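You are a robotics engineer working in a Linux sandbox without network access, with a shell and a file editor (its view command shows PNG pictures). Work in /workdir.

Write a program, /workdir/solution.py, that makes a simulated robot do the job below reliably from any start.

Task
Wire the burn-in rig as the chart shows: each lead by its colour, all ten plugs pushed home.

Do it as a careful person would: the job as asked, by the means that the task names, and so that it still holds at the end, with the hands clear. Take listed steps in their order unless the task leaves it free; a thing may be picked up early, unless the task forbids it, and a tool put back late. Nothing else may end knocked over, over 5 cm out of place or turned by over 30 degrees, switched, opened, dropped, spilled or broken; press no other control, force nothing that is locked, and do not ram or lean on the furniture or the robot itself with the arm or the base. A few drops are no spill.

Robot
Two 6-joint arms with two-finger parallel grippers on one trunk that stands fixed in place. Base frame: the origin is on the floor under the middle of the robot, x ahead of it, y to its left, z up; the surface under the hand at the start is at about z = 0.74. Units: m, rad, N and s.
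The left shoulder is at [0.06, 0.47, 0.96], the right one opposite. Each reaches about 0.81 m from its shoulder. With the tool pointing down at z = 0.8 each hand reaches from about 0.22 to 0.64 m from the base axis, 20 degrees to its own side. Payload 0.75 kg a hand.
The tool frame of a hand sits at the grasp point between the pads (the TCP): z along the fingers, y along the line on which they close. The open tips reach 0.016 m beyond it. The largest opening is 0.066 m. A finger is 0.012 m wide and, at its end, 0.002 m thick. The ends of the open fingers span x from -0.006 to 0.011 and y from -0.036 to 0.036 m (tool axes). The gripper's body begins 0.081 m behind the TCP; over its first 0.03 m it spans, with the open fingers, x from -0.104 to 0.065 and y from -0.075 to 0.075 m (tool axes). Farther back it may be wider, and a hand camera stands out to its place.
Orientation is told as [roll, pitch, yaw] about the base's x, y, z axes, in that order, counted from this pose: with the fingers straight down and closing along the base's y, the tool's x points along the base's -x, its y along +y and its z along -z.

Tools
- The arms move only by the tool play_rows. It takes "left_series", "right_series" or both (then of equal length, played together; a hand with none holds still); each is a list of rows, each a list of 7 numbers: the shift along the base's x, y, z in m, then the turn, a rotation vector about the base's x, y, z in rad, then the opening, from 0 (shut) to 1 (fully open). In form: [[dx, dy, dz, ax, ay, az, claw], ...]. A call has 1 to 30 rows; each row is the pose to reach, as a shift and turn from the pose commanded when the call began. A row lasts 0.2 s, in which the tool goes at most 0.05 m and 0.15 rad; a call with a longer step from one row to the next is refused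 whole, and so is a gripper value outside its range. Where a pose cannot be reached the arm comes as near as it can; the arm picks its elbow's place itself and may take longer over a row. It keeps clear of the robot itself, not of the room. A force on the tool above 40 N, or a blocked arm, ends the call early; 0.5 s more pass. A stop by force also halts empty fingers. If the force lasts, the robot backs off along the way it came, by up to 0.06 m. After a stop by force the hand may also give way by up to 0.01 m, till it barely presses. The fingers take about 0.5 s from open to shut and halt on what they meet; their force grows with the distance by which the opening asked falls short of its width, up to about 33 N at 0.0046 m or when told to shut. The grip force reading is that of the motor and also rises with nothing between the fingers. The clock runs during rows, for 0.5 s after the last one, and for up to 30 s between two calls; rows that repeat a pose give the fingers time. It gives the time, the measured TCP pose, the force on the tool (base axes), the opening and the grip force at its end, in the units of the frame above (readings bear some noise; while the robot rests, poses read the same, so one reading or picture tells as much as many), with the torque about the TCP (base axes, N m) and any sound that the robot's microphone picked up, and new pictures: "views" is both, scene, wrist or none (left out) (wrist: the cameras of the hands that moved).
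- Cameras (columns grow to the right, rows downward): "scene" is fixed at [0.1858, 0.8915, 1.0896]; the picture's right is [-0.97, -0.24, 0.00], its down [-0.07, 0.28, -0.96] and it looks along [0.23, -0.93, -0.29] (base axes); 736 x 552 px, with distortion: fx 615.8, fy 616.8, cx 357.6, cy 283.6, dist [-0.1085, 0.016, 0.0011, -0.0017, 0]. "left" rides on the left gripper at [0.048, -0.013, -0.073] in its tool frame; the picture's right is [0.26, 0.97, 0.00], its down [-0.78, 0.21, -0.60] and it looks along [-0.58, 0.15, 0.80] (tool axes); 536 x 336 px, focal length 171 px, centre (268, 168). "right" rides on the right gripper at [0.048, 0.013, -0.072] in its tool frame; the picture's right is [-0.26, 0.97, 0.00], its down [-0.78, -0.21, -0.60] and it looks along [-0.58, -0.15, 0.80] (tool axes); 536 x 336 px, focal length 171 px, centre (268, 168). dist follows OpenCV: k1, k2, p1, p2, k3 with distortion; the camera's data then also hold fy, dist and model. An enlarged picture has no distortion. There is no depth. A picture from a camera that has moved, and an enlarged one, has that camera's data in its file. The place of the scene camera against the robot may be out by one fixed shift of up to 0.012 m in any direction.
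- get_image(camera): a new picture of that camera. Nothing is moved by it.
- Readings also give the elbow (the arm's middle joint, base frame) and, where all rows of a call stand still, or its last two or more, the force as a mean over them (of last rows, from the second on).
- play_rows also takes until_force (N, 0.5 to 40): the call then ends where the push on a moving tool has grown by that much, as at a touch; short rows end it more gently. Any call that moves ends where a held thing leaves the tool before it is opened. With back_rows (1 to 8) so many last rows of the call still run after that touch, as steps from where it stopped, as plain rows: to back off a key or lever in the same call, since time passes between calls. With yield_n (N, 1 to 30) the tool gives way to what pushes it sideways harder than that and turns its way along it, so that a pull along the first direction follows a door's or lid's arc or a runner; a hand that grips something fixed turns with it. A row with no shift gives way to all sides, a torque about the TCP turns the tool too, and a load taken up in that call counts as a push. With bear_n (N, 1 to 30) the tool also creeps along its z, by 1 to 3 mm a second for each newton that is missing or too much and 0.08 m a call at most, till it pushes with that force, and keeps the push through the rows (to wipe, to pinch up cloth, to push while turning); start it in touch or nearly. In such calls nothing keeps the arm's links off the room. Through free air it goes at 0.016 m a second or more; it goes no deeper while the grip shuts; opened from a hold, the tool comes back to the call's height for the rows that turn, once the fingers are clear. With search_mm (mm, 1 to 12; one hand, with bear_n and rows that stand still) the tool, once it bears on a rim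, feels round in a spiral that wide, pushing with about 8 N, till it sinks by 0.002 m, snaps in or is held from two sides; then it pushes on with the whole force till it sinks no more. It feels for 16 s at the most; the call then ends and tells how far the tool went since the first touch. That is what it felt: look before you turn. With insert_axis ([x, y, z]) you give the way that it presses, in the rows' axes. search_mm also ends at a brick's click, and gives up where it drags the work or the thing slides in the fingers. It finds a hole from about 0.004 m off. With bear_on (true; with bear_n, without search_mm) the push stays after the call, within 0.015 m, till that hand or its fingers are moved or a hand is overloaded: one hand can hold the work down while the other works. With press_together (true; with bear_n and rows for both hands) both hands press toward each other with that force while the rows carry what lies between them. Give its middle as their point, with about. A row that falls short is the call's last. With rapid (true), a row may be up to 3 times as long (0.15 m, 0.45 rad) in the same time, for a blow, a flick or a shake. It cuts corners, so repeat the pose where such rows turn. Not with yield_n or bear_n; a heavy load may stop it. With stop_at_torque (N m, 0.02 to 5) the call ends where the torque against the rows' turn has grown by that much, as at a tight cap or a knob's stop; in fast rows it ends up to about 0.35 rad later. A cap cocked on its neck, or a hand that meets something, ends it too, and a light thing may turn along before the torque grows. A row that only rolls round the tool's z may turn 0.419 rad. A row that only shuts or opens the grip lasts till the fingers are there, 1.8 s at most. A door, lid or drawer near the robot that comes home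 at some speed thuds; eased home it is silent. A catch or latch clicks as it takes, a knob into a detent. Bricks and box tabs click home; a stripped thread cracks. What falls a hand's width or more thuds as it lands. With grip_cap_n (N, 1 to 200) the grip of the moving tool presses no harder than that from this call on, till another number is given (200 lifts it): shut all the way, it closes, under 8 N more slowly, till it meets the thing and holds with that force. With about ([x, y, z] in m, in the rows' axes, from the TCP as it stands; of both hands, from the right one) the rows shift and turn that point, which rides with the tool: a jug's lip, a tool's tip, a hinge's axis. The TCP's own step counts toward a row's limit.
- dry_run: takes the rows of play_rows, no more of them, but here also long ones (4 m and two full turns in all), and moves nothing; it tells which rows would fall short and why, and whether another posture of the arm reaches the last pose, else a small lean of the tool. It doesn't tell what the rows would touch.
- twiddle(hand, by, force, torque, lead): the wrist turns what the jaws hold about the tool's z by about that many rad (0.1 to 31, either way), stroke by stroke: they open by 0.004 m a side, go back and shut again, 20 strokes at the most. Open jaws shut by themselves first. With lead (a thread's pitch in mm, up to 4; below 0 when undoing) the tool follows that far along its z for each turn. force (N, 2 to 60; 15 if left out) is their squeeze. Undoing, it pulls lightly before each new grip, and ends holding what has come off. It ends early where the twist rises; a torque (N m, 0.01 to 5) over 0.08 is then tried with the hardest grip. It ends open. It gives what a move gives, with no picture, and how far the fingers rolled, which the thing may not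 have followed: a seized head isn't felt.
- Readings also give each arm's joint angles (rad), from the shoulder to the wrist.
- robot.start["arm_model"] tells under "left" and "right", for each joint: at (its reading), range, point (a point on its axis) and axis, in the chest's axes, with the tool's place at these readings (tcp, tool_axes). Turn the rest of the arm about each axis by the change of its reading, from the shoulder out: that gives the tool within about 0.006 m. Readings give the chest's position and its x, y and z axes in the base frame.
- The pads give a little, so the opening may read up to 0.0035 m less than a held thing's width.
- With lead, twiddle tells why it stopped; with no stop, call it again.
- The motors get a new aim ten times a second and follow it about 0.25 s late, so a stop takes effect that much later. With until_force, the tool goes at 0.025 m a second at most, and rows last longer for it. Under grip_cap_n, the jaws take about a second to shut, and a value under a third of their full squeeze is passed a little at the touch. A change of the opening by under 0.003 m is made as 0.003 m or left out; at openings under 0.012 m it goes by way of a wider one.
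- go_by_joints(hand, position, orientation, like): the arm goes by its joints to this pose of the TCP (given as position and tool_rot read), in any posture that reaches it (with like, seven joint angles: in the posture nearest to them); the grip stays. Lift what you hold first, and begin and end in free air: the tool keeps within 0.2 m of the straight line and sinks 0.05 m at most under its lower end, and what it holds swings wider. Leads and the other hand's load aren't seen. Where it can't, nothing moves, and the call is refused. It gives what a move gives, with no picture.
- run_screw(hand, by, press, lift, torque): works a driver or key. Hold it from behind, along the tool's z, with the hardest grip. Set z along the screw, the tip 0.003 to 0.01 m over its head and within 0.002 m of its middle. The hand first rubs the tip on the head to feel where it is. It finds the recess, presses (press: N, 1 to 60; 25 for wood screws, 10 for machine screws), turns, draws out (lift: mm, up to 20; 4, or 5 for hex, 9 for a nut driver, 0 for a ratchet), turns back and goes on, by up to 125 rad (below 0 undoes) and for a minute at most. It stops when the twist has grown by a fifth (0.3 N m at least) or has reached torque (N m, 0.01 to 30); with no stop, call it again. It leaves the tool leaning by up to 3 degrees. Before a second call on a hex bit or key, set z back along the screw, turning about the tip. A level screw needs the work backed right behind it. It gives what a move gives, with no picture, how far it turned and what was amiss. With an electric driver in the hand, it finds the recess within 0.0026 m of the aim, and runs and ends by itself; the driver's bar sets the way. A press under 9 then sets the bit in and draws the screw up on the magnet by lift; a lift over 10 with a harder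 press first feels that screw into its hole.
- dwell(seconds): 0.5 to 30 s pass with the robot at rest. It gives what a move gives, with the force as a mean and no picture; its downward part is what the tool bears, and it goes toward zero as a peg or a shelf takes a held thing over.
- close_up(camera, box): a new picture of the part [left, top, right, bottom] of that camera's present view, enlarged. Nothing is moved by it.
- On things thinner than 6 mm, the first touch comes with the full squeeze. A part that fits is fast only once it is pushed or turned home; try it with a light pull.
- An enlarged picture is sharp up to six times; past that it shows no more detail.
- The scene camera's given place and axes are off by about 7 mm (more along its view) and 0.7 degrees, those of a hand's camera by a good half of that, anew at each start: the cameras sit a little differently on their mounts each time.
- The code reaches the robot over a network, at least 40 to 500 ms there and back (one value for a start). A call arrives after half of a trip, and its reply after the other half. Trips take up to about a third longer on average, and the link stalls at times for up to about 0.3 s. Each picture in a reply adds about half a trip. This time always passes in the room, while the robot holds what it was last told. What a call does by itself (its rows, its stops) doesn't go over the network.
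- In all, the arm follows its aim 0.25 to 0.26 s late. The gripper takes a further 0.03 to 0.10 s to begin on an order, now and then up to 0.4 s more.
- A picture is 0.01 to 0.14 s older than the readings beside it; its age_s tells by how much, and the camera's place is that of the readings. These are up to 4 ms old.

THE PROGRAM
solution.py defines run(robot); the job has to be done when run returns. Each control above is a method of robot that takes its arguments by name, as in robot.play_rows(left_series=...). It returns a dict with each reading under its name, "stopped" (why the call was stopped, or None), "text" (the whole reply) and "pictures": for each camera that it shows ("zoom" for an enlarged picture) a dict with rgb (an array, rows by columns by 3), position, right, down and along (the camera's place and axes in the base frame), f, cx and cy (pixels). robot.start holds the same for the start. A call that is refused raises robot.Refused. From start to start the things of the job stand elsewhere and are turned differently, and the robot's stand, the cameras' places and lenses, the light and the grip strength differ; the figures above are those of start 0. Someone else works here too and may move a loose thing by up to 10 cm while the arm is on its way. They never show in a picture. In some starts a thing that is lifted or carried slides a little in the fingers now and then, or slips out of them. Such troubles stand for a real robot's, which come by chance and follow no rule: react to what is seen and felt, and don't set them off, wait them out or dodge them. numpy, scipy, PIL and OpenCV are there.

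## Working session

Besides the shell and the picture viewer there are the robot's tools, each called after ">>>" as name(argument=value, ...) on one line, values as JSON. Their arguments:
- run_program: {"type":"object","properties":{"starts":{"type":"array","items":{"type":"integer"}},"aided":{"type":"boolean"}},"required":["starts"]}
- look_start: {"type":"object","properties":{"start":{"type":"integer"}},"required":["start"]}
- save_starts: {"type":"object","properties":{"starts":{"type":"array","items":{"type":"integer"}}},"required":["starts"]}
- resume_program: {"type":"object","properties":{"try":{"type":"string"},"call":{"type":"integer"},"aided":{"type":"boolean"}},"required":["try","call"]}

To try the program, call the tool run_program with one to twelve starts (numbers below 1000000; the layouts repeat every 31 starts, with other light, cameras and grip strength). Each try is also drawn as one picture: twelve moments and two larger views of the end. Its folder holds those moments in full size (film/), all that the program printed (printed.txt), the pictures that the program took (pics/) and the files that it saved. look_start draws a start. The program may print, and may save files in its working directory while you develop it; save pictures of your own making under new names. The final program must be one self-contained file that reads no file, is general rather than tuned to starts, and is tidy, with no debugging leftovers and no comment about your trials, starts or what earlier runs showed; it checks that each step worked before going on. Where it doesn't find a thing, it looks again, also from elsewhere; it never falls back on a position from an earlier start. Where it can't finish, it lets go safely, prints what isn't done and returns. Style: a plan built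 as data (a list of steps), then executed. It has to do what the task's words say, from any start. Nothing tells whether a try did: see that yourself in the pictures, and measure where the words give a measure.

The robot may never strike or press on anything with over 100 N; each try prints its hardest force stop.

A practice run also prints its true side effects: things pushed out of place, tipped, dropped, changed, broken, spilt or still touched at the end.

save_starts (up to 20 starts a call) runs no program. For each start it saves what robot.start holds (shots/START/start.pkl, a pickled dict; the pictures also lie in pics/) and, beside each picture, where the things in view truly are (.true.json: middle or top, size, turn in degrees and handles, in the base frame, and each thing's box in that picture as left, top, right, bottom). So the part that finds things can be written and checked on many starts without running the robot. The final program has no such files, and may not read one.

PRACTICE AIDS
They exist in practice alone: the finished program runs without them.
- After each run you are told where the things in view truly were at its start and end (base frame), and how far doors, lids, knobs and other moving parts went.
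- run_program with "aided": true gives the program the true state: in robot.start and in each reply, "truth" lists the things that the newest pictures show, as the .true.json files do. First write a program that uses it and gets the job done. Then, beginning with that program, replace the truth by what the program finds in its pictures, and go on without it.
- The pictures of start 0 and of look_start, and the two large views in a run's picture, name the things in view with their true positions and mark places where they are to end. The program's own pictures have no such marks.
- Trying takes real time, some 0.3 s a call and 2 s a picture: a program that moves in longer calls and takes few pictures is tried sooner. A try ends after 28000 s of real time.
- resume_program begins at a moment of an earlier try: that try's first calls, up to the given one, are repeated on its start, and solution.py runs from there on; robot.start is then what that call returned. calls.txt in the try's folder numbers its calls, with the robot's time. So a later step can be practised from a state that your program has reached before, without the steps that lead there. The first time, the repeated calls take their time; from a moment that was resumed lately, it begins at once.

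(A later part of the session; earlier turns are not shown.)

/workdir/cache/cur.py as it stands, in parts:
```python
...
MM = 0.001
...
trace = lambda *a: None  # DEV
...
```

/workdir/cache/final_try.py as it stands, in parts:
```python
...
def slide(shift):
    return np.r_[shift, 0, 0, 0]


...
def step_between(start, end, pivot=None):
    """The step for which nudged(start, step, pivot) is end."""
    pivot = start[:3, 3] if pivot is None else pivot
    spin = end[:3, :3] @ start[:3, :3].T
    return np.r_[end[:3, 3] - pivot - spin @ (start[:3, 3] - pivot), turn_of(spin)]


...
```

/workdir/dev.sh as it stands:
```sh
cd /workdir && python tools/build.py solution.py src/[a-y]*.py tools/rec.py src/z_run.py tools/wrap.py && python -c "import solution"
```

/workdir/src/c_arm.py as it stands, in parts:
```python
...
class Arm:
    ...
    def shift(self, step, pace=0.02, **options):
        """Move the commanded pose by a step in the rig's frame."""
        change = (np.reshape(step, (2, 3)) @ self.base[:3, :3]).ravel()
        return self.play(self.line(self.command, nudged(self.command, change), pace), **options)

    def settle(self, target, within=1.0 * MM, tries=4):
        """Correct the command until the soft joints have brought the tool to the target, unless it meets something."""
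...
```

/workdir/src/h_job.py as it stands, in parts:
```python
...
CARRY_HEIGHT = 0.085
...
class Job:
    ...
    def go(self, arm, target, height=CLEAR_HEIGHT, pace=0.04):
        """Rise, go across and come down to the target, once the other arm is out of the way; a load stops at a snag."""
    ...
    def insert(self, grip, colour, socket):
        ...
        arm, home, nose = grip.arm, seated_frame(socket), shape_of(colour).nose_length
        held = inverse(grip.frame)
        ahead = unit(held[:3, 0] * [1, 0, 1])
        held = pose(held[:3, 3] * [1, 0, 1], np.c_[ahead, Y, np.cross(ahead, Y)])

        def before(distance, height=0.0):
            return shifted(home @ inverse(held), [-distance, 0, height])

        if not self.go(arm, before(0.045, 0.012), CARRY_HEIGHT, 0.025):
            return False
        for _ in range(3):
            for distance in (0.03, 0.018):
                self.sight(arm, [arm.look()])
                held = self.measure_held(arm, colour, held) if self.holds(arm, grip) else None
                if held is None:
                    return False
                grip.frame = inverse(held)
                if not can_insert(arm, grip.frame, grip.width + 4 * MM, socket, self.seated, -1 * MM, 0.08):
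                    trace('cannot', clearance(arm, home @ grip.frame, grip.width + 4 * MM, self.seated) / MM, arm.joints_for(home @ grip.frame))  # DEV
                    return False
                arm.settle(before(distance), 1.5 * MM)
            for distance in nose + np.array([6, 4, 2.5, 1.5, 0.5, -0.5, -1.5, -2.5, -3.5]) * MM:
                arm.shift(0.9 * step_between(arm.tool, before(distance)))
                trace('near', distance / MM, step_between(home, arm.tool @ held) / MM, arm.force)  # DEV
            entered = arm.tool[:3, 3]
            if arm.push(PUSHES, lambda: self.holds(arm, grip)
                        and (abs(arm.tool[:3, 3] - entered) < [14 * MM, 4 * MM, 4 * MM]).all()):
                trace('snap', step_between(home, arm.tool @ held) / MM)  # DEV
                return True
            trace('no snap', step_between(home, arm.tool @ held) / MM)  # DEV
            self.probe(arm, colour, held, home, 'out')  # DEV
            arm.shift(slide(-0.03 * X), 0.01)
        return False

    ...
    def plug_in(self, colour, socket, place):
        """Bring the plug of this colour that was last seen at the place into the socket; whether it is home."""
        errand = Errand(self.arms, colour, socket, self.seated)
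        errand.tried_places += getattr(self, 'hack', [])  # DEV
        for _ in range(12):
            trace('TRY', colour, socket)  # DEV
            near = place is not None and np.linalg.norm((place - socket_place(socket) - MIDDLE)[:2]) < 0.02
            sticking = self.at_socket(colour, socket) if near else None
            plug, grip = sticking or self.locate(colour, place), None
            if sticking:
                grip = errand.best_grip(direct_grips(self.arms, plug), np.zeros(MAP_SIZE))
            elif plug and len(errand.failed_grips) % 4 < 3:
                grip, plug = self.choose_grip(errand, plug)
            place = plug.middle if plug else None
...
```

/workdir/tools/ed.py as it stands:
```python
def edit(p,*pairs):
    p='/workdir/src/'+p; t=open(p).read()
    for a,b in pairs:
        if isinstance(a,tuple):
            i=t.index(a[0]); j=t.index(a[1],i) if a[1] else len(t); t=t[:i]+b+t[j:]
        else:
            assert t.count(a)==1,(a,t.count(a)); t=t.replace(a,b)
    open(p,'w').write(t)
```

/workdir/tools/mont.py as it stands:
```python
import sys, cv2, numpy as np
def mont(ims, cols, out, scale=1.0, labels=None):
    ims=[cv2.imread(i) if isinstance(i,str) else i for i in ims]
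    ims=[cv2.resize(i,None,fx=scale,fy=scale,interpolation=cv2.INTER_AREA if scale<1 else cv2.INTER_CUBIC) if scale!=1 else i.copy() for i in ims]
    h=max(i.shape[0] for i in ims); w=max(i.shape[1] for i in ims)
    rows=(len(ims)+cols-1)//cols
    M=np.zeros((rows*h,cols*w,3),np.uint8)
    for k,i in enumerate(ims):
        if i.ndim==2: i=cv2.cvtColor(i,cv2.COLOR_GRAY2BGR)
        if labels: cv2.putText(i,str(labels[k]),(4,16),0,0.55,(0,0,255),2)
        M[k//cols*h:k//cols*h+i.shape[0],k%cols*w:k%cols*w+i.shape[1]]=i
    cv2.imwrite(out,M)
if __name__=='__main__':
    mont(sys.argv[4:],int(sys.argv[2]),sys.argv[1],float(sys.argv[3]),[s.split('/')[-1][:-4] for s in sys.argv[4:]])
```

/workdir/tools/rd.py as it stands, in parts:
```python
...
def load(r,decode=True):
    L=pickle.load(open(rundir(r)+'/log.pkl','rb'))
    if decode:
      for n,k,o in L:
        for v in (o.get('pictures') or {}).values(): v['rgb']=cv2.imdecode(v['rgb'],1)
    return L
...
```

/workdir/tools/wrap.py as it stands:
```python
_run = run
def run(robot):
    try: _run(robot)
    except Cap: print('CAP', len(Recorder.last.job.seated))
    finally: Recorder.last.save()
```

```bash
cd /workdir && awk '$1>=255 && $1<=410' runs/050_start146/trace.txt | grep -vE " (spot|sight) " | cut -c1-200 | head -50; cat tools/pics.py
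```

```text
 256 #134 grip (left relay 39.00 0.20 0 -0.32 12.00 8.50) 31.06 5.87
 256 #134 bend 0.00
 256 #134 place 6.62 ([-75. 210. 6.] 90.00)
 260 #136 place 7.74 ([-60. 315. 6.] 90.00)
 265 #138 close 0.99 [ 0.5 -0.6 -0.7] 5.37 -0.01 0.00 0.00
 265 #138 grip (left relay 39.00 0.20 0 -0.32 12.00 8.50) 29.06 5.17
 265 #138 GRIP [-18.6 305.2 5.4] 75.22 0.00 0.00 (left relay 39.00 0.20 0 -0.32 12.00 8.50)
 265 #138 bend -0.05
 265 #138 place 7.79 ([-60. 315. 6.] 90.00)
 282 #138 lowered [-3.3 -0.7 12.8 4.8 -5.9 -3.9]
 285 #138 NOT PICKED True
 285 #138 TRY yellow DOCK B
 288 #152 grip (left relay 39.00 0.00 3.14 -0.32 12.00 8.50) 31.92 5.42
 288 #152 bend -0.05
 288 #152 place 3.46 ([-180. 300. 6.] 90.00)
 298 #155 close 0.90 [0.5 1.2 0.7] 6.34 0.00 0.00 0.00
 298 #155 grip (left relay 50.00 0.00 3.14 -0.32 12.00 8.50) 30.75 6.19
 298 #155 GRIP [-18.6 307.1 6.3] 76.11 0.00 0.00 (left relay 50.00 0.00 3.14 -0.32 12.00 8.50)
 298 #155 bend -0.10
 298 #155 place 3.47 ([-180. 300. 6.] 90.00)
 315 #155 lowered [-2. -0.3 12.8 -5.7 -4.9 0.3]
 318 #155 NOT PICKED True
 318 #155 TRY yellow DOCK B
 327 #170 grip (left relay 50.00 0.40 0 -0.32 12.00 8.50) 32.36 5.51
 327 #170 bend -0.10
 327 #170 place 6.73 ([-60. 315. 6.] 90.00)
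 332 #172 close 0.94 [ 0.5 -1.4 0.6] 6.31 -0.01 0.00 0.00
 332 #172 grip (left relay 50.00 0.40 0 -0.32 12.00 8.50) 30.36 6.16
 332 #172 GRIP [-16.1 304.1 6.3] 79.12 0.00 0.00 (left relay 50.00 0.40 0 -0.32 12.00 8.50)
 332 #172 bend -0.15
 332 #172 place 6.76 ([-60. 315. 6.] 45.00)
 348 #172 lowered [-1.6 -0.8 12.6 -0.2 -4.3 -5.6]
 352 #172 NOT PICKED True
 352 #172 TRY yellow DOCK B
 356 #186 NO GRIP ([-12.5 304.5 5.7] 81.00 0.00 0.00)
 365 #192 grip (left relay 14.00 0.35 0 -0.20 13.00 8.50) 5.85 3.07
 365 #192 TUG 15 [-0. 0.3 0. ] ([-34. 230. 18.1] (left relay 14.00 0.35 0 -0.20 13.00 8.50)) [-129.3 183.6 2. ] [-0.1 0.2 0. ]
 387 #192 lowered [-0.8 -0.3 4.5 2.8 -5.5 -5.3]
 389 #192 gripped 0.00 1.32 [-1.8 -0.3 4. 0.6 1. 0.7]
 403 #192 laid 0.00 [-0.2 -1.2 1. -0.8 -4.7 -6.6]
 406 #192 TRY yellow DOCK B
 410 #215 grip (left relay 39.00 0.20 0 -0.43 7.00 8.50) 34.09 5.34
 410 #215 bend -0.10
 410 #215 place 6.67 ([-75. 210. 6.] 45.00)
# usage: pics.py run:start:idx,idx ...
from rd import *
ims=[]
for arg in sys.argv[1:]:
    r,s,idx=arg.split(':'); L=load(f'{r}:{s}',False); T=open(rundir(f'{r}:{s}')+'/trace.txt').read().split('\n')
    for i in map(int,idx.split(',')):
        for v in (L[i][2].get('pictures') or {}).values():
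            im=up(cv2.imdecode(v['rgb'],1)[...,::-1].copy()); im=cv2.resize(im,(402,252),interpolation=cv2.INTER_AREA); cv2.putText(im,f'{s}:{i}',(4,20),0,0.6,(0,0,255),2); ims.append(im)
        for l in T:
            if f'#{i} ' in l and any(w in l for w in ('spot','GRIP','TRY','held')): print(s,l[:130])
n=min(4,len(ims)); ims+=[np.zeros_like(ims[0])]*(-len(ims)%n)
cv2.imwrite('/workdir/v/t.png',np.vstack([np.hstack(ims[i:i+n]) for i in range(0,len(ims),n)]))
```

```bash
cd /workdir/tools && python - <<'EOF'
from rd import *
L=load('050:146',False)
idx=[i for i in range(1015,1145) if L[i][2].get('pictures')]
print([(i,L[i][0]) for i in idx])
EOF
python pics.py 050:146:1018,1031,1032,1037,1038,1054,1055,1138 >/dev/null
```

```text
[(1016, 'close_up'), (1018, 'close_up'), (1031, 'get_image'), (1032, 'close_up'), (1037, 'get_image'), (1038, 'close_up'), (1054, 'get_image'), (1055, 'close_up'), (1057, 'get_image'), (1058, 'close_up'), (1060, 'get_image'), (1061, 'close_up'), (1081, 'get_image'), (1082, 'close_up'), (1084, 'get_image'), (1085, 'close_up'), (1087, 'get_image'), (1088, 'close_up'), (1104, 'get_image'), (1105, 'close_up'), (1119, 'close_up'), (1121, 'close_up'), (1138, 'get_image'), (1139, 'close_up'), (1142, 'get_image'), (1143, 'close_up')]
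```

View /workdir/v/t.png

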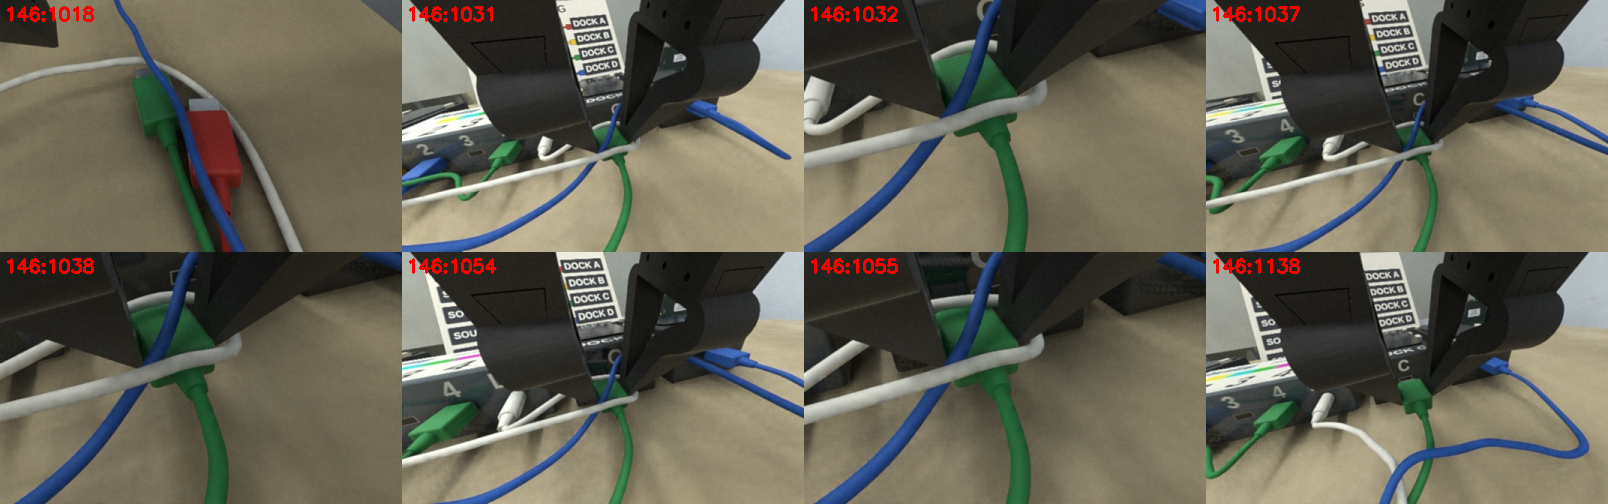

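```bash
cd /workdir && cat > tools/near.py <<'EOF'
import glob,re,sys,numpy as np
np.set_printoptions(precision=1,suppress=True,linewidth=200)
rows=[]
for f in sorted(glob.glob('/workdir/runs/04[589]_start*/trace.txt')+glob.glob('/workdir/runs/05*_start*/trace.txt')):
    cur=[]
    for l in open(f):
        m=re.search(r' near (\S+) \[(.*?)\] \[(.*?)\]',l)
        if m: cur.append([float(m[1])]+list(map(float,m[2].split()))+list(map(float,m[3].split())))
        elif re.search(r'#\d+ (snap|no snap) ',l) and cur:
            c=np.array(cur); ok='no snap' not in l
            rows.append((f.split('/')[-2],l.split()[0],ok,np.hypot(c[:,2],c[:,3]),-c[:,1]-c[:,0],np.linalg.norm(c[:,7:10],axis=1))); cur=[]
ok=[r for r in rows if r[2]]; bad=[r for r in rows if not r[2]]
print(len(ok),len(bad))
for k,name in ((3,'side'),(4,'short'),(5,'force')):
    A=np.array([r[k] for r in ok]); print(name,'p50',np.percentile(A,50,0),'\n p99',np.percentile(A,99,0),'\n max',A.max(0))
for r in bad: print(r[0],r[1],r[3],r[4][[0,-1]],r[5][[0,-1]])
EOF
python tools/near.py
```

```text
479 5
side p50 [0.8 0.7 0.7 0.6 0.7 0.6 0.5 0.6 0.7] 
 p99 [2.7 2.6 3.1 2.9 2.9 3.2 3.5 2.3 1.7] 
 max [4.2 4.5 5.7 4.7 4.2 3.7 5.3 6.4 2.2]
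short p50 [0.7 0.4 0.2 0.  0.  0.3 0.8 1.3 1.8] 
 p99 [2.5 2.5 1.6 1.5 1.6 2.  2.1 2.4 3.1] 
 max [4.1 3.8 1.9 1.9 2.5 2.4 2.7 2.5 3.5]
force p50 [5.7 5.7 5.3 5.3 5.1 5.4 6.4 7.9 9.8] 
 p99 [11.3 11.8 11.3 11.5 11.9 11.9 12.6 13.1 16.3] 
 max [12.2 12.6 12.5 12.9 12.7 13.4 14.1 15.3 18.2]
045_start73 206 [0.7 1.  0.5 0.3 0.9 0.7 1.7 1.6 1.3] [0.5 2.7] [7.  8.2]
048_start84 326 [4.1 5.1 4.6 5.4 3.6 3.9 3.7 3.1 5.6] [2.5 3.6] [5.1 5. ]
050_start146 2144 [23.  19.9 18.1 17.9 16.1 22.  19.1 17.1 17. ] [10.3  5.8] [ 3.4 19.4]
050_start146 2180 [21.1 18.9 17.3 16.4 15.6 21.6 20.  17.7 17.4] [9.1 6.7] [ 3.7 15.7]
050_start146 2210 [20.8 17.7 17.3 15.8 14.4 20.3 19.  16.4 15.3] [12.   7.1] [ 8.3 15.2]
```

```bash
cd /workdir && cat > tools/low.py <<'EOF'
import glob,re
for f in sorted(glob.glob('/workdir/runs/04[589]_start*/trace.txt')+glob.glob('/workdir/runs/05*_start*/trace.txt')):
    g=None;c=None
    for l in open(f):
        if ' grip (' in l: c=l.split(')')[-1].strip()
        if ' GRIP [' in l: g=l.strip()
        elif ' TUG ' in l: g=None
        elif ' lowered ' in l and g:
            m=re.search(r'GRIP \[(.*?)\] (\S+) (\S+) (\S+) \((.*)\)',g); p=list(map(float,m[1].split()))
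            z=list(map(float,re.search(r'\[(.*?)\]',l)[1].split()))
            if p[0]>-27 and p[2]<30 or z[2]>6: print(f.split('/')[-2][:3]+f.split('/')[-2][9:].rjust(4),l.split()[0].rjust(4),'p %4.0f %4.0f h %4.0f'%(p[0],p[1],float(m[2])),m[5].replace('.00','').replace(' relay',''),'|',c,'| z',z[2],'***' if z[2]>6 else '')
EOF
python tools/low.py
```

```text
045  59  116 p  -26 -347 h  -83 right 14 0.40 3.14 0 12 8.50 | 7.19 8.50 | z -0.4 
045  59  226 p  -26 -169 h  -92 right 39 0 0 0.32 12 8.50 | 11.97 3.77 | z 1.2 
045  59  534 p  -72  221 h  -59 left direct 19 0.62 0 0 12 8.50 | 8.41 5.90 | z 15.5 ***
045  59  690 p  -15  178 h   72 left 39 0.40 0 -0.32 12 8.50 | 11.26 5.64 | z 1.6 
045  61  109 p  -12 -120 h  -78 right 39 0 3.14 0.55 7 8.50 | 27.30 8.19 | z 3.4 
045  61  234 p  -15  223 h   93 left 39 0.20 3.14 -0.43 7 8.50 | 17.46 6.37 | z 1.3 
045  61  547 p    3 -437 h  -85 right direct 11 0.35 0 0 12 8.50 | -0.38 8.50 | z 0.7 
045  62  109 p  -12  351 h   89 left 39 0 3.14 -0.43 7 8.50 | 18.75 6.02 | z 0.8 
045  62  292 p  -19 -124 h -106 right 39 0.40 3.14 0.43 7 8.50 | 18.20 6.62 | z 1.2 
045  63  117 p  -10 -248 h  -86 right 39 0 0 0.43 7 8.50 | 19.90 4.82 | z 1.7 
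045  63  358 p  -24  352 h   32 left direct 19 0.62 0 0 7 8.50 | 4.01 8.37 | z -0.3 
045  64  146 p  -10  112 h   89 left 39 0 0 -0.43 7 8.50 | 21.39 6.13 | z 1.1 
045  64  291 p  -14 -411 h  -90 right direct 14 0.35 0 0 12 8.50 | 3.28 8.50 | z 1.3 
045  64 1177 p -209  127 h   91 left 14 0 0 0.11 7 1.50 | 14.23 1.50 | z 6.5 ***
045  66  602 p  -13  229 h   12 left 39 0.20 0 -0.72 12 8.50 | 10.10 8.50 | z -0.0 
045  70  124 p  -13 -115 h  -84 right 39 0.20 0 0.43 7 8.50 | 14.09 5.44 | z 1.4 
045  70  246 p  -15  366 h   67 left 39 0.40 0 -0.32 12 8.50 | 11.68 4.53 | z 3.9 
045  70  286 p  -16  369 h   66 left 39 0 3.14 -0.32 7 8.50 | 13.33 6.62 | z 3.3 
045  71  111 p  -15  186 h   88 left 39 0 0 -0.43 7 8.50 | 13.95 4.93 | z 0.5 
045  71  214 p  -23  249 h   82 left 39 0 0 -0.32 12 8.50 | 11.32 4.49 | z 0.6 
045  71  334 p  -15 -135 h  -68 right 39 0 0 0.43 7 8.50 | 18.03 6.58 | z 10.4 ***
045  71  362 p  -15 -142 h  -64 right 50 0 0 0.32 12 8.50 | 12.88 5.37 | z 3.5 
045  71  392 p  -19 -145 h  -53 right 39 -0.08 3.14 0.32 12 8.50 | 11.65 8.50 | z -0.4 
045  73  116 p  -25  281 h   86 left 39 0 0 -0.32 12 8.50 | 10.86 5.86 | z 1.6 
045  73  329 p  -19 -435 h  -82 right direct 14 0.35 0 0 12 8.50 | 0.66 7.34 | z -0.2 
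045  73 1034 p  -23   62 h   39 right direct 19 0.45 0 0 12 8.50 | 8.25 8.50 | z 3.4 
045  75  113 p   -6 -351 h  -83 right 7 0 0 0 12 8.50 | 6.70 8.50 | z 0.2 
045  88  116 p  -20  329 h   87 left 39 0.20 0 -0.32 7 8.50 | 12.56 6.17 | z 1.2 
048 128  723 p  -25  288 h   68 left 39 0.20 0 -0.20 12 8.50 | 10.70 7.19 | z 2.0 
048  35  690 p  -26  276 h   61 left direct 19 0.62 0 0 7 8.50 | 9.50 8.50 | z 1.4 
048  76  107 p  -10  276 h   87 left 39 0.20 0 -0.43 7 8.50 | 18.90 6.01 | z 1.9 
048  77  118 p  -18  258 h   96 left 39 0.20 3.14 -0.43 7 8.50 | 14.88 7.36 | z 1.5 
048  77  427 p  -10 -396 h  -79 right 14 0 0 0 12 8.50 | 6.00 8.50 | z 0.2 
048  78  106 p  -13  212 h   87 left 39 0.20 0 -0.43 7 8.50 | 14.71 6.37 | z 0.6 
048  78  208 p  -18  356 h   76 left 39 0.20 0 -0.32 12 8.50 | 11.06 5.16 | z 0.5 
048  78  319 p  -26 -133 h  -52 right direct 19 0.62 0 0 7 8.50 | 2.44 7.27 | z 1.7 
048  79  211 p  -20 -423 h  -90 right direct 14 0.35 0 0 12 8.50 | -1.28 8.50 | z -2.0 
048  80  311 p  -23  201 h   60 left 39 0.20 0 -0.20 12 8.50 | 10.70 6.52 | z 0.9 
048  83  362 p -116  132 h  124 right direct 11 0.45 0 0 12 8.50 | 4.38 8.50 | z 7.6 ***
048  84  123 p  -15  126 h   75 left 39 0 0 -0.43 7 8.50 | 26.85 5.78 | z 3.5 
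048  84  162 p  -13  128 h   77 left 39 0 3.14 -0.43 7 8.50 | 24.67 6.64 | z 3.9 
048  84  206 p  -14  127 h   77 right 50 0.40 0 -0.32 12 8.50 | 30.36 6.56 | z 0.6 
048  84  400 p  -14  336 h   82 left 39 0.20 0 -0.43 12 8.50 | 12.59 5.00 | z 1.0 
048  84  738 p -221   40 h  110 left 39 0 0 -1.06 12 8.50 | 52.06 8.50 | z 7.7 ***
048  84  951 p  -23 -198 h  -52 right 21 0.40 0 0.20 7 8.50 | 11.20 5.69 | z 1.3 
048  85  112 p   -6  453 h   86 left 14 0 0 0 12 8.50 | 6.00 8.50 | z -0.6 
048  86  408 p  -16 -378 h  -92 right 14 0 0 0 12 8.50 | 6.00 8.14 | z 0.0 
048  86  616 p  -26  208 h   46 left direct 19 0.62 0 0 12 8.50 | 0.94 7.65 | z 0.8 
048  97  577 p  -27  281 h   64 left direct 19 0.62 0 0 7 8.50 | 9.92 7.70 | z 2.8 
049 100  247 p  -15 -371 h  -78 right direct 14 0.20 0 0 12 8.50 | 3.71 7.79 | z 2.2 
049 100  663 p -126  175 h   73 left direct 11 0.45 0 0 7 8.50 | 1.60 8.50 | z 12.8 ***
049 103  125 p  -12   96 h   95 left 39 0.20 3.14 -0.43 7 8.50 | 22.50 6.69 | z 0.8 
049 103  239 p  -26 -182 h  -61 right 14 0.40 0 0.20 7 1.50 | 15.82 1.50 | z 0.5 
049 104  109 p  -25  281 h   86 left 39 0 0 -0.32 12 8.50 | 10.86 5.93 | z 1.7 
049 104  277 p  -19 -435 h  -82 right direct 14 0.35 0 0 12 8.50 | 1.90 7.47 | z -1.2 
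049 105  126 p  -11  138 h   87 left 39 0.20 0 -0.43 7 8.50 | 18.31 6.29 | z 1.2 
049 105  260 p  -13 -110 h  -73 right 39 0.20 0 0.43 7 8.50 | 16.55 6.93 | z 1.6 
049 112  107 p  -26  108 h   61 left 50 0.40 0 -0.11 7 8.50 | 18.12 8.50 | z -0.5 
049 115  117 p  -15  126 h   74 left 50 0.20 0 -0.32 12 8.50 | 30.16 5.98 | z 1.7 
049 115  238 p  -15  314 h   73 left 39 0 0 -0.43 7 8.50 | 20.19 5.40 | z 4.3 
049  87  141 p  -23  -75 h  -90 right 39 0 0 0.32 12 8.50 | 12.13 3.58 | z 1.4 
049  87  441 p  -23  391 h   94 left 39 0 0 -0.32 7 8.50 | 12.64 6.07 | z 0.7 
049  89  125 p  -10  160 h   88 left 39 0 3.14 -0.43 7 8.50 | 21.76 2.81 | z 3.7 
049  89  156 p  -10  160 h   90 left 39 0 0 -0.32 7 8.50 | 20.54 5.26 | z 0.6 
049  89  434 p  -12 -210 h  -87 right 39 0 0 0.43 7 8.50 | 17.28 5.42 | z 1.1 
049  91  126 p  -11  259 h   91 left 39 0 3.14 -0.43 7 8.50 | 21.37 5.79 | z 1.9 
049  91  242 p  -12 -173 h  -79 right 39 0.40 0 0.32 7 8.50 | 13.80 4.73 | z 0.8 
049  96  111 p  -24  -87 h  -77 right 21 0.40 0 0.20 7 1.50 | 18.37 1.50 | z -0.0 
049  98  360 p  -19  306 h   55 left 39 0.20 0 -0.20 12 8.50 | 10.70 7.28 | z 2.0 
050 131  182 p  -14 -371 h  -78 right direct 14 0.20 0 0 12 8.50 | 5.17 7.61 | z 2.6 
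050 132  110 p  -13 -115 h  -85 right 39 0.20 0 0.43 12 8.50 | 14.24 3.69 | z 0.7 
050 132  231 p  -15  360 h   67 left 39 0.40 0 -0.32 12 8.50 | 11.26 5.18 | z 0.8 
050 133  136 p  -15  186 h   88 left 39 0 0 -0.43 7 8.50 | 13.89 6.10 | z 1.5 
050 133  264 p  -23  248 h   81 left 39 0 0 -0.32 12 8.50 | 11.24 4.58 | z 0.9 
050 133  397 p  -15 -127 h  -61 right 39 0.40 0 0.20 12 8.50 | 28.90 5.05 | z 12.8 ***
050 133  432 p  -16 -127 h  -60 right 39 -0.08 3.14 0.67 7 8.50 | 30.46 8.50 | z 12.5 ***
050 133  463 p  -15 -125 h  -63 right 39 0 0 0.43 7 8.50 | 26.91 6.07 | z 13.1 ***
050 141  226 p  -20 -424 h  -90 right direct 14 0.35 0 0 12 8.50 | -1.28 8.50 | z -1.4 
050 143  111 p  -26  108 h   61 left 50 0.40 0 -0.12 7 8.50 | 16.85 8.50 | z -0.9 
050 146  129 p  -16  126 h   74 left 50 0.20 0 -0.32 12 8.50 | 30.16 5.82 | z 1.1 
050 146  282 p  -19  305 h   75 left 39 0.20 0 -0.32 12 8.50 | 29.06 5.17 | z 12.8 ***
050 146  315 p  -19  307 h   76 left 50 0 3.14 -0.32 12 8.50 | 30.75 6.19 | z 12.8 ***
050 146  348 p  -16  304 h   79 left 50 0.40 0 -0.32 12 8.50 | 30.36 6.16 | z 12.6 ***
050 146  435 p  -12  302 h   83 left 50 0.40 0 -0.43 12 8.50 | 32.03 5.39 | z 12.9 ***
050 146  467 p  -10  303 h   87 left 39 0.20 0 -0.43 7 8.50 | 36.43 4.49 | z 12.6 ***
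050 146  501 p  -11  304 h   88 left 39 0 3.14 -0.43 7 8.50 | 38.03 6.26 | z 12.6 ***
050 146  586 p  -13  305 h   78 left 39 0.20 0 -0.43 12 8.50 | 30.70 4.88 | z 12.6 ***
050 146  615 p  -11  304 h   85 left 50 0.20 0 -0.43 7 8.50 | 33.19 6.30 | z 12.8 ***
050 146  646 p  -11  307 h   86 left 50 0 3.14 -0.55 7 8.50 | 28.51 5.71 | z 12.6 ***
050 146 1784 p -136  -73 h  -67 right direct 14 0.45 0 0 12 8.50 | 16.08 8.50 | z 7.7 ***
050 148  351 p  -17 -382 h  -82 right 14 0 0 0 12 8.50 | 6.00 8.38 | z -0.2 
050 148  534 p  -20  299 h   49 left direct 19 0.62 0 0 7 8.50 | 7.73 8.12 | z 1.4 
050 149  100 p  -24  -75 h  -89 right 39 0 0 0.32 12 8.50 | 11.66 4.11 | z 0.9 
050 149  339 p  -23  370 h   96 left 39 0 3.14 -0.43 12 8.50 | 13.18 5.24 | z 1.5 
050 149  623 p   -9  253 h   76 left 50 0.40 0 -0.43 12 8.50 | 14.88 7.50 | z 1.6 
050 159  586 p  -25  283 h   66 left 39 0.20 0 -0.20 12 8.50 | 10.70 7.45 | z 4.8 
050 177  119 p  -16  125 h   71 left 39 0.50 0 -0.32 12 8.50 | 29.26 8.50 | z -1.5 
050 177  150 p  -15  128 h   75 left 39 0 3.14 -0.55 7 8.50 | 27.65 6.24 | z 2.1 
050 177  190 p  -15  124 h   81 right 39 0.40 0 -0.55 7 8.50 | 24.83 6.76 | z 1.4 
050 177  337 p  -14  122 h   77 right 50 0.40 0 -0.32 12 8.50 | 29.61 7.66 | z 0.8 
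050 177  473 p  -18  312 h   75 left 39 0 0 -0.43 7 8.50 | 24.25 6.32 | z 8.7 ***
050 177  495 p  -18  312 h   76 left 50 0.20 0 -0.32 12 8.50 | 30.16 5.42 | z 12.6 ***
050 177  527 p  -16  312 h   80 left 39 0 3.14 -0.43 7 8.50 | 27.74 6.33 | z 12.7 ***
050 177  788 p  -26 -188 h  -48 right 14 0.40 0 0.20 7 8.50 | 11.38 5.83 | z 1.1 
```

```bash
cd /workdir/tools && python - <<'EOF'
from rd import *
np.set_printoptions(precision=1,suppress=True,linewidth=200)
def show(run,t0,t1,side):
    L=load(run,False)
    for i,(n,kw,o) in enumerate(L):
        if n=='play_rows' and t0<=o['time']<=t1:
            rows=kw.get(side+'_series')
            if rows: print(i,'%.1f'%o['time'],len(rows),np.array(rows[-1][:3])*1000,kw.get('until_force'),np.array(o[side+'_position'])*1000,o[side+'_wrist_force'],o.get(side+'_mean force'),str(o['stopped'])[:60])
    print()
show('050:146',272,283,'left')
show('050:146',340,349,'left')
show('050:133',388,398,'right')
show('050:133',256,265,'left')
EOF
python pics.py 050:146:138,155,172,192 >/dev/null
```

```text
142 273.1 2 [ 1.4 -2.   0.4] None [475.  237.9 774.7] [-4.0, 3.5, 1.5] None None
143 274.4 2 [-0.5 -0.6  0.4] None [474.9 237.9 774.8] [-3.6, 4.1, 1.4] None None
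144 275.7 2 [-0.4 -0.6  0.3] None [474.7 236.2 774.7] [-1.7, 0.6, -0.4] None None
145 276.9 2 [-0.2  0.8  0.4] None [475.1 235.8 774.8] [0.3, -0.1, 0.5] None None
146 278.2 2 [-0.6  1.2  0.3] None [475.4 235.6 774.8] [1.6, -0.5, -1.2] None None
147 280.0 3 [  3.3  -0.1 -11.9] 12 [476.5 235.  771.7] [-0.8, 1.1, 2.8] None stopped in row 3 (left hand): the force on the tool changed 
148 281.7 2 [ 2.3  0.4 -8.7] 12 [476.4 235.2 771.8] [-1.3, 0.0, 3.4] None stopped in row 2 (left hand): the force on the tool changed 

176 340.3 2 [ 1.1 -2.   0.1] None [475.9 220.  775.7] [-3.7, 3.4, 3.2] None None
177 341.6 2 [-0.5  0.8 -0. ] None [475.  219.5 774.9] [-3.3, 2.8, 1.1] None None
178 342.9 2 [0.2 1.2 0.6] None [475.1 219.4 774.9] [-2.0, 0.4, 0.5] None None
179 344.2 2 [0.1 1.3 0.6] None [475.2 219.5 774.9] [1.8, -2.1, -0.1] None None
180 345.4 2 [0.1 1.3 0.6] None [474.  221.3 775.1] [-2.9, 2.5, 0.4] None None
181 347.2 3 [  4.7  -1.  -12. ] 12 [476.9 220.1 772.3] [0.5, -1.1, 2.0] None stopped in row 3 (left hand): the force on the tool changed 
182 348.5 2 [ 2.6 -0.2 -8.9] 12 [478.9 219.2 772.1] [-3.8, 2.2, 9.5] None None

209 389.1 2 [ 5.3  1.2 -3.6] None [ 425.7 -106.4  775. ] [-4.0, -5.0, 1.2] None None
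210 390.4 2 [ 0.6 -0.5  0.5] None [ 427.1 -106.6  775.6] [-3.7, -4.5, 2.0] None None
211 391.6 2 [-0.6 -0.4  0. ] None [ 427.3 -106.4  775.5] [-0.7, -1.4, 2.1] None None
212 392.9 2 [-0.8 -0.6  0.1] None [ 427.3 -106.4  775.5] [-0.5, -0.9, 0.8] None None
213 394.1 2 [-0.8 -0.6  0.1] None [ 426.1 -106.9  775. ] [-0.8, -0.6, 0.6] None None
214 395.9 3 [  2.4   1.2 -12.1] 12 [ 427.2 -106.2  772. ] [1.1, 3.1, 1.3] None stopped in row 3 (right hand): the force on the tool changed
215 397.1 2 [ 1.5  0.6 -9.1] 12 [ 428.1 -105.6  771.8] [-1.3, -1.6, 9.6] None None

139 256.4 2 [ 3.1 -2.  -5.6] None [414.5 212.9 778.6] [-2.4, 2.1, 2.5] None None
140 257.6 2 [ 2.7  1.7 -1.2] None [417.1 214.9 776. ] [-3.4, 1.9, 1.6] None None
141 258.9 2 [ 0.5 -0.   1. ] None [418.4 215.  776.8] [-3.6, 2.6, 1.9] None None
142 260.3 3 [  3.6  -0.6 -12. ] 12 [420.9 213.5 764.5] [-3.3, 2.9, 2.1] None None
143 262.0 2 [ 2.1  0.  -5.1] 4 [422.9 213.6 762.1] [-2.0, 0.6, 2.9] None stopped in row 2 (left hand): the force on the tool changed 
144 263.0 1 [ 0.4 -0.1 -2.6] 4 [422.8 213.6 762.1] [-3.1, 0.7, 5.3] None None
145 264.4 1 [ 0.5 -0.1 -2.6] 4 [423.5 213.2 761.8] [-1.5, 0.4, 1.9] None stopped in row 1 (left hand): the force on the tool changed 
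```

View /workdir/v/t.png

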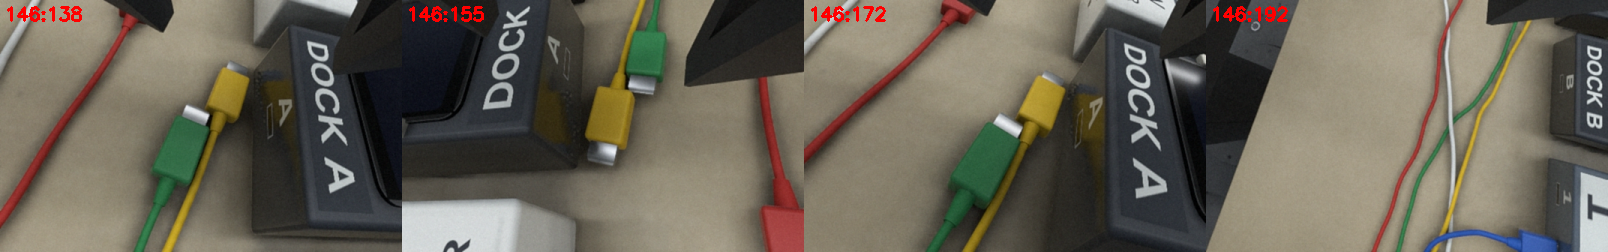

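```bash
cd /workdir/tools && cat > e.py <<'EOF'
from ed import edit
edit('h_job.py',
 ("""        if not self.go(arm, before(0.045, 0.012), CARRY_HEIGHT, 0.025):
""", """        def snagged(distance):
            return np.linalg.norm((arm.tool - before(distance))[:3, 3]) > 9 * MM

        if not self.go(arm, before(0.045, 0.012), CARRY_HEIGHT, 0.025):
"""),
 ("""                arm.settle(before(distance), 1.5 * MM)
""", """                arm.settle(before(distance), 1.5 * MM)
                if snagged(distance):
                    trace('SNAGGED', distance, step_between(before(distance), arm.tool) / MM)  # DEV
                    return False
"""),
 ("""                trace('near', distance / MM, step_between(home, arm.tool @ held) / MM, arm.force)  # DEV
""", """                trace('near', distance / MM, step_between(home, arm.tool @ held) / MM, arm.force)  # DEV
                if snagged(distance):
                    trace('SNAGGED', distance, step_between(before(distance), arm.tool) / MM)  # DEV
                    arm.shift(slide(-0.02 * X), 0.01)
                    return False
"""),
 ("""        for _ in range(12):
            trace('TRY'""", """        for _ in range(16):
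            trace('TRY'"""))
EOF
python e.py && cd .. && sed -n '/    def insert/,/def other_end/p' src/h_job.py | grep -v DEV; awk '$1>=2330' runs/050_start146/trace.txt | grep -E " (GRIP|laid|NO GRIP|TUG|NOT PICKED|INSERT FAILED|SEATED|FAILED|STOP|HEARD|cannot|no snap|at socket) " | cut -c1-150
```

```text
    def insert(self, grip, colour, socket):
        """Carry the held plug to the socket and push it home; whether it snapped in."""
        arm, home, nose = grip.arm, seated_frame(socket), shape_of(colour).nose_length
        held = inverse(grip.frame)
        ahead = unit(held[:3, 0] * [1, 0, 1])
        held = pose(held[:3, 3] * [1, 0, 1], np.c_[ahead, Y, np.cross(ahead, Y)])

        def before(distance, height=0.0):
            return shifted(home @ inverse(held), [-distance, 0, height])

        def snagged(distance):
            return np.linalg.norm((arm.tool - before(distance))[:3, 3]) > 9 * MM

        if not self.go(arm, before(0.045, 0.012), CARRY_HEIGHT, 0.025):
            return False
        for _ in range(3):
            for distance in (0.03, 0.018):
                self.sight(arm, [arm.look()])
                held = self.measure_held(arm, colour, held) if self.holds(arm, grip) else None
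                if held is None:
                    return False
                grip.frame = inverse(held)
                if not can_insert(arm, grip.frame, grip.width + 4 * MM, socket, self.seated, -1 * MM, 0.08):
                    return False
                arm.settle(before(distance), 1.5 * MM)
                if snagged(distance):
                    return False
            for distance in nose + np.array([6, 4, 2.5, 1.5, 0.5, -0.5, -1.5, -2.5, -3.5]) * MM:
                arm.shift(0.9 * step_between(arm.tool, before(distance)))
                if snagged(distance):
                    arm.shift(slide(-0.02 * X), 0.01)
                    return False
            entered = arm.tool[:3, 3]
            if arm.push(PUSHES, lambda: self.holds(arm, grip)
                        and (abs(arm.tool[:3, 3] - entered) < [14 * MM, 4 * MM, 4 * MM]).all()):
                return True
            arm.shift(slide(-0.03 * X), 0.01)
        return False

    def other_end(self, colour, place):
2372 #1169 laid 5.50 [-0.7 -0.8 0.3 5.1 -1.3 -1.4]
2385 #1203 GRIP [-195.7 -46.8 5. ] -44.34 0.00 0.00 (right direct 14.00 0.45 0.00 0.00 12.00 8.50)
2449 #1225 HEARD snap
2454 #1225 SEATED SOURCE 3
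2462 #1248 at socket POWER DC 0.93 [-0.6 0.1 1.1 -2.8 0.9 24. ]
2465 #1250 at socket DOCK A 0.97 [ 0.7 0.3 0.1 -0.1 -10.5 -1.1]
2465 #1250 FAILED see the yellow plug home in DOCK B
2468 #1252 at socket SOURCE 1 0.82 [ -0.3 -0.3 -0. -29.7 3.8 69.4]
2470 #1254 at socket SOURCE 2 0.92 [ -0.6 0.8 1.3 4.4 -23.2 -82.7]
2473 #1256 at socket SOURCE 3 0.99 [-0.5 0.9 2.4 26.1 31.7 12.2]
2482 #1259 at socket SOURCE 4 0.95 [ 0.4 0.4 0.8 -1.7 2.7 -72.6]
2484 #1261 at socket SOURCE DC 0.93 [-0.6 0.2 2.1 -1.9 -9.8 -9.6]
2487 #1263 at socket DOCK C 0.91 [ 0.6 0.3 0.4 -2.2 9.9 -35. ]
2490 #1265 at socket DOCK D 0.95 [ 0.7 0.1 1.1 -9.1 -3. 1.4]
2546 #1287 GRIP [-76.5 254.5 12.2] -112.30 0.25 -1.52 (left relay 7.00 0.13 0 1.57 7.00 1.50)
2585 #1287 laid 10.80 [-0.4 -3.8 7.4 -4.3 -8.6 -1. ]
2623 #1318 GRIP [-125.2 175.6 8.6] -85.51 0.00 -1.54 (left relay 39.00 0.00 0 1.11 12.00 8.50)
2670 #1318 laid 6.00 [ 0.5 -0.9 0.2 0.9 -2.2 1.5]
2703 #1349 GRIP [-203.1 -77.1 6.9] -149.23 0.31 0.00 (right relay 14.00 0.56 0 0 12.00 8.50)
2743 #1349 laid 18.70 [ 1.1 0.4 1.7 4.2 -6.6 -4.2]
2787 #1383 GRIP [-217. 11.4 5.9] 155.92 0.19 0.00 (right relay 14.00 0.49 0 0 12.00 8.50)
2828 #1383 laid 18.70 [-1.6 -0.8 1. 1.4 6.3 -1.6]
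2847 #1410 GRIP [-196.3 162.8 9. ] 58.09 0.32 0.00 (left direct 14.00 0.45 0.00 0.00 12.00 8.50)
2897 #1424 HEARD snap
2903 #1424 SEATED DOCK B
2906 #1444 at socket POWER DC 0.93 [-0.5 0. 0.8 0.5 1.5 12.9]
2909 #1446 at socket DOCK A 0.97 [ 0.6 -0. 0.3 4.4 -5.8 23.8]
2912 #1448 at socket DOCK B 0.96 [ 1. 0.4 0.4 -9.1 10.2 0.3]
2915 #1450 at socket SOURCE 1 0.86 [ -0.5 -0.1 0.3 -17.1 -3.7 74.8]
2917 #1452 at socket SOURCE 2 0.93 [ -1. 1.2 1.2 12.9 -11.8 -84.8]
2920 #1454 at socket SOURCE 3 1.00 [-0.6 1.1 2.5 14. 6.2 35.1]
2928 #1457 at socket SOURCE 4 0.97 [ 0.5 0.3 0.6 3. 6.5 -71.8]
2931 #1459 at socket SOURCE DC 0.90 [ -0.9 0.2 2. -0.3 -13.7 -15.5]
2934 #1461 at socket DOCK C 0.91 [ 0.8 0.2 0.5 -0.9 9.6 -33.2]
2937 #1463 at socket DOCK D 0.94 [ 0.6 -0.1 1.2 -15.7 -6.3 2.4]
```

```bash
cd /workdir && grep -hE " (STOP|REACH|cannot|INSERT FAILED)|HEARD [^s]" runs/050_start{143,149,133}/trace.txt | cut -c1-200; grep -B8 -A6 "INSERT FAILED" runs/050_start143/trace.txt | cut -c1-170
```

```text
 487 #273 STOP stopped in row 3 (left hand): the held thing left the tool; the commanded pose is now the measured one
 487 #273 INSERT FAILED 0.00
1008 #638 cannot 7.87 None
1008 #638 INSERT FAILED 19.20
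1271 #681 STOP stopped in row 5 (left hand): the held thing left the tool; the commanded pose is now the measured one
 454 #270 spot white 0.66 0.36 [-108. -82.3 5.9] 12.00 0.00 0.00
 454 #270 grip (left direct 14.00 0.55 0.00 0.00 12.00 8.50) 0.88 8.50
 464 #273 close 0.99 [-0.3 0.4 -0.6] 5.32 -0.00 0.00 0.00
 464 #273 grip (left direct 14.00 0.45 0.00 0.00 12.00 8.50) -1.92 8.32
 464 #273 GRIP [ -76.1 -163.8 5.3] -43.42 0.00 0.00 (left direct 14.00 0.45 0.00 0.00 12.00 8.50)
 481 #273 lowered [ -0.3 -2.2 1.3 -11. -6. -4.7]
 483 #273 gripped 18.90 0.00 [ -0.2 -2.8 1.3 -15.7 -6.5 -2.6]
 487 #273 STOP stopped in row 3 (left hand): the held thing left the tool; the commanded pose is now the measured one
 487 #273 INSERT FAILED 0.00
 487 #273 laid 0.00 [-0.9 1.8 50.1 8.9 4.6 3.2]
 490 #273 TRY yellow SOURCE 1
 499 #293 sight 0.92 [-0.1 -0.1 -0. -1.2 0.6 -0.6]
 499 #293 spot yellow 1.00 0.99 [ -67.9 -178.6 5.8] 312.00 0.00 0.00
 499 #293 spot white 0.68 0.35 [-105.2 -83.6 5.9] 18.00 0.00 0.00
 499 #293 spot white 0.59 0.34 [-179. -97. 4.9] 192.00 0.50 0.00
```

```bash
cd /workdir && sh dev.sh && cp solution.py cache/dev_051.py && python tools/final.py cache/final_try.py
```

```text
unused def run 1927
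undefined set()
1938 lines
```

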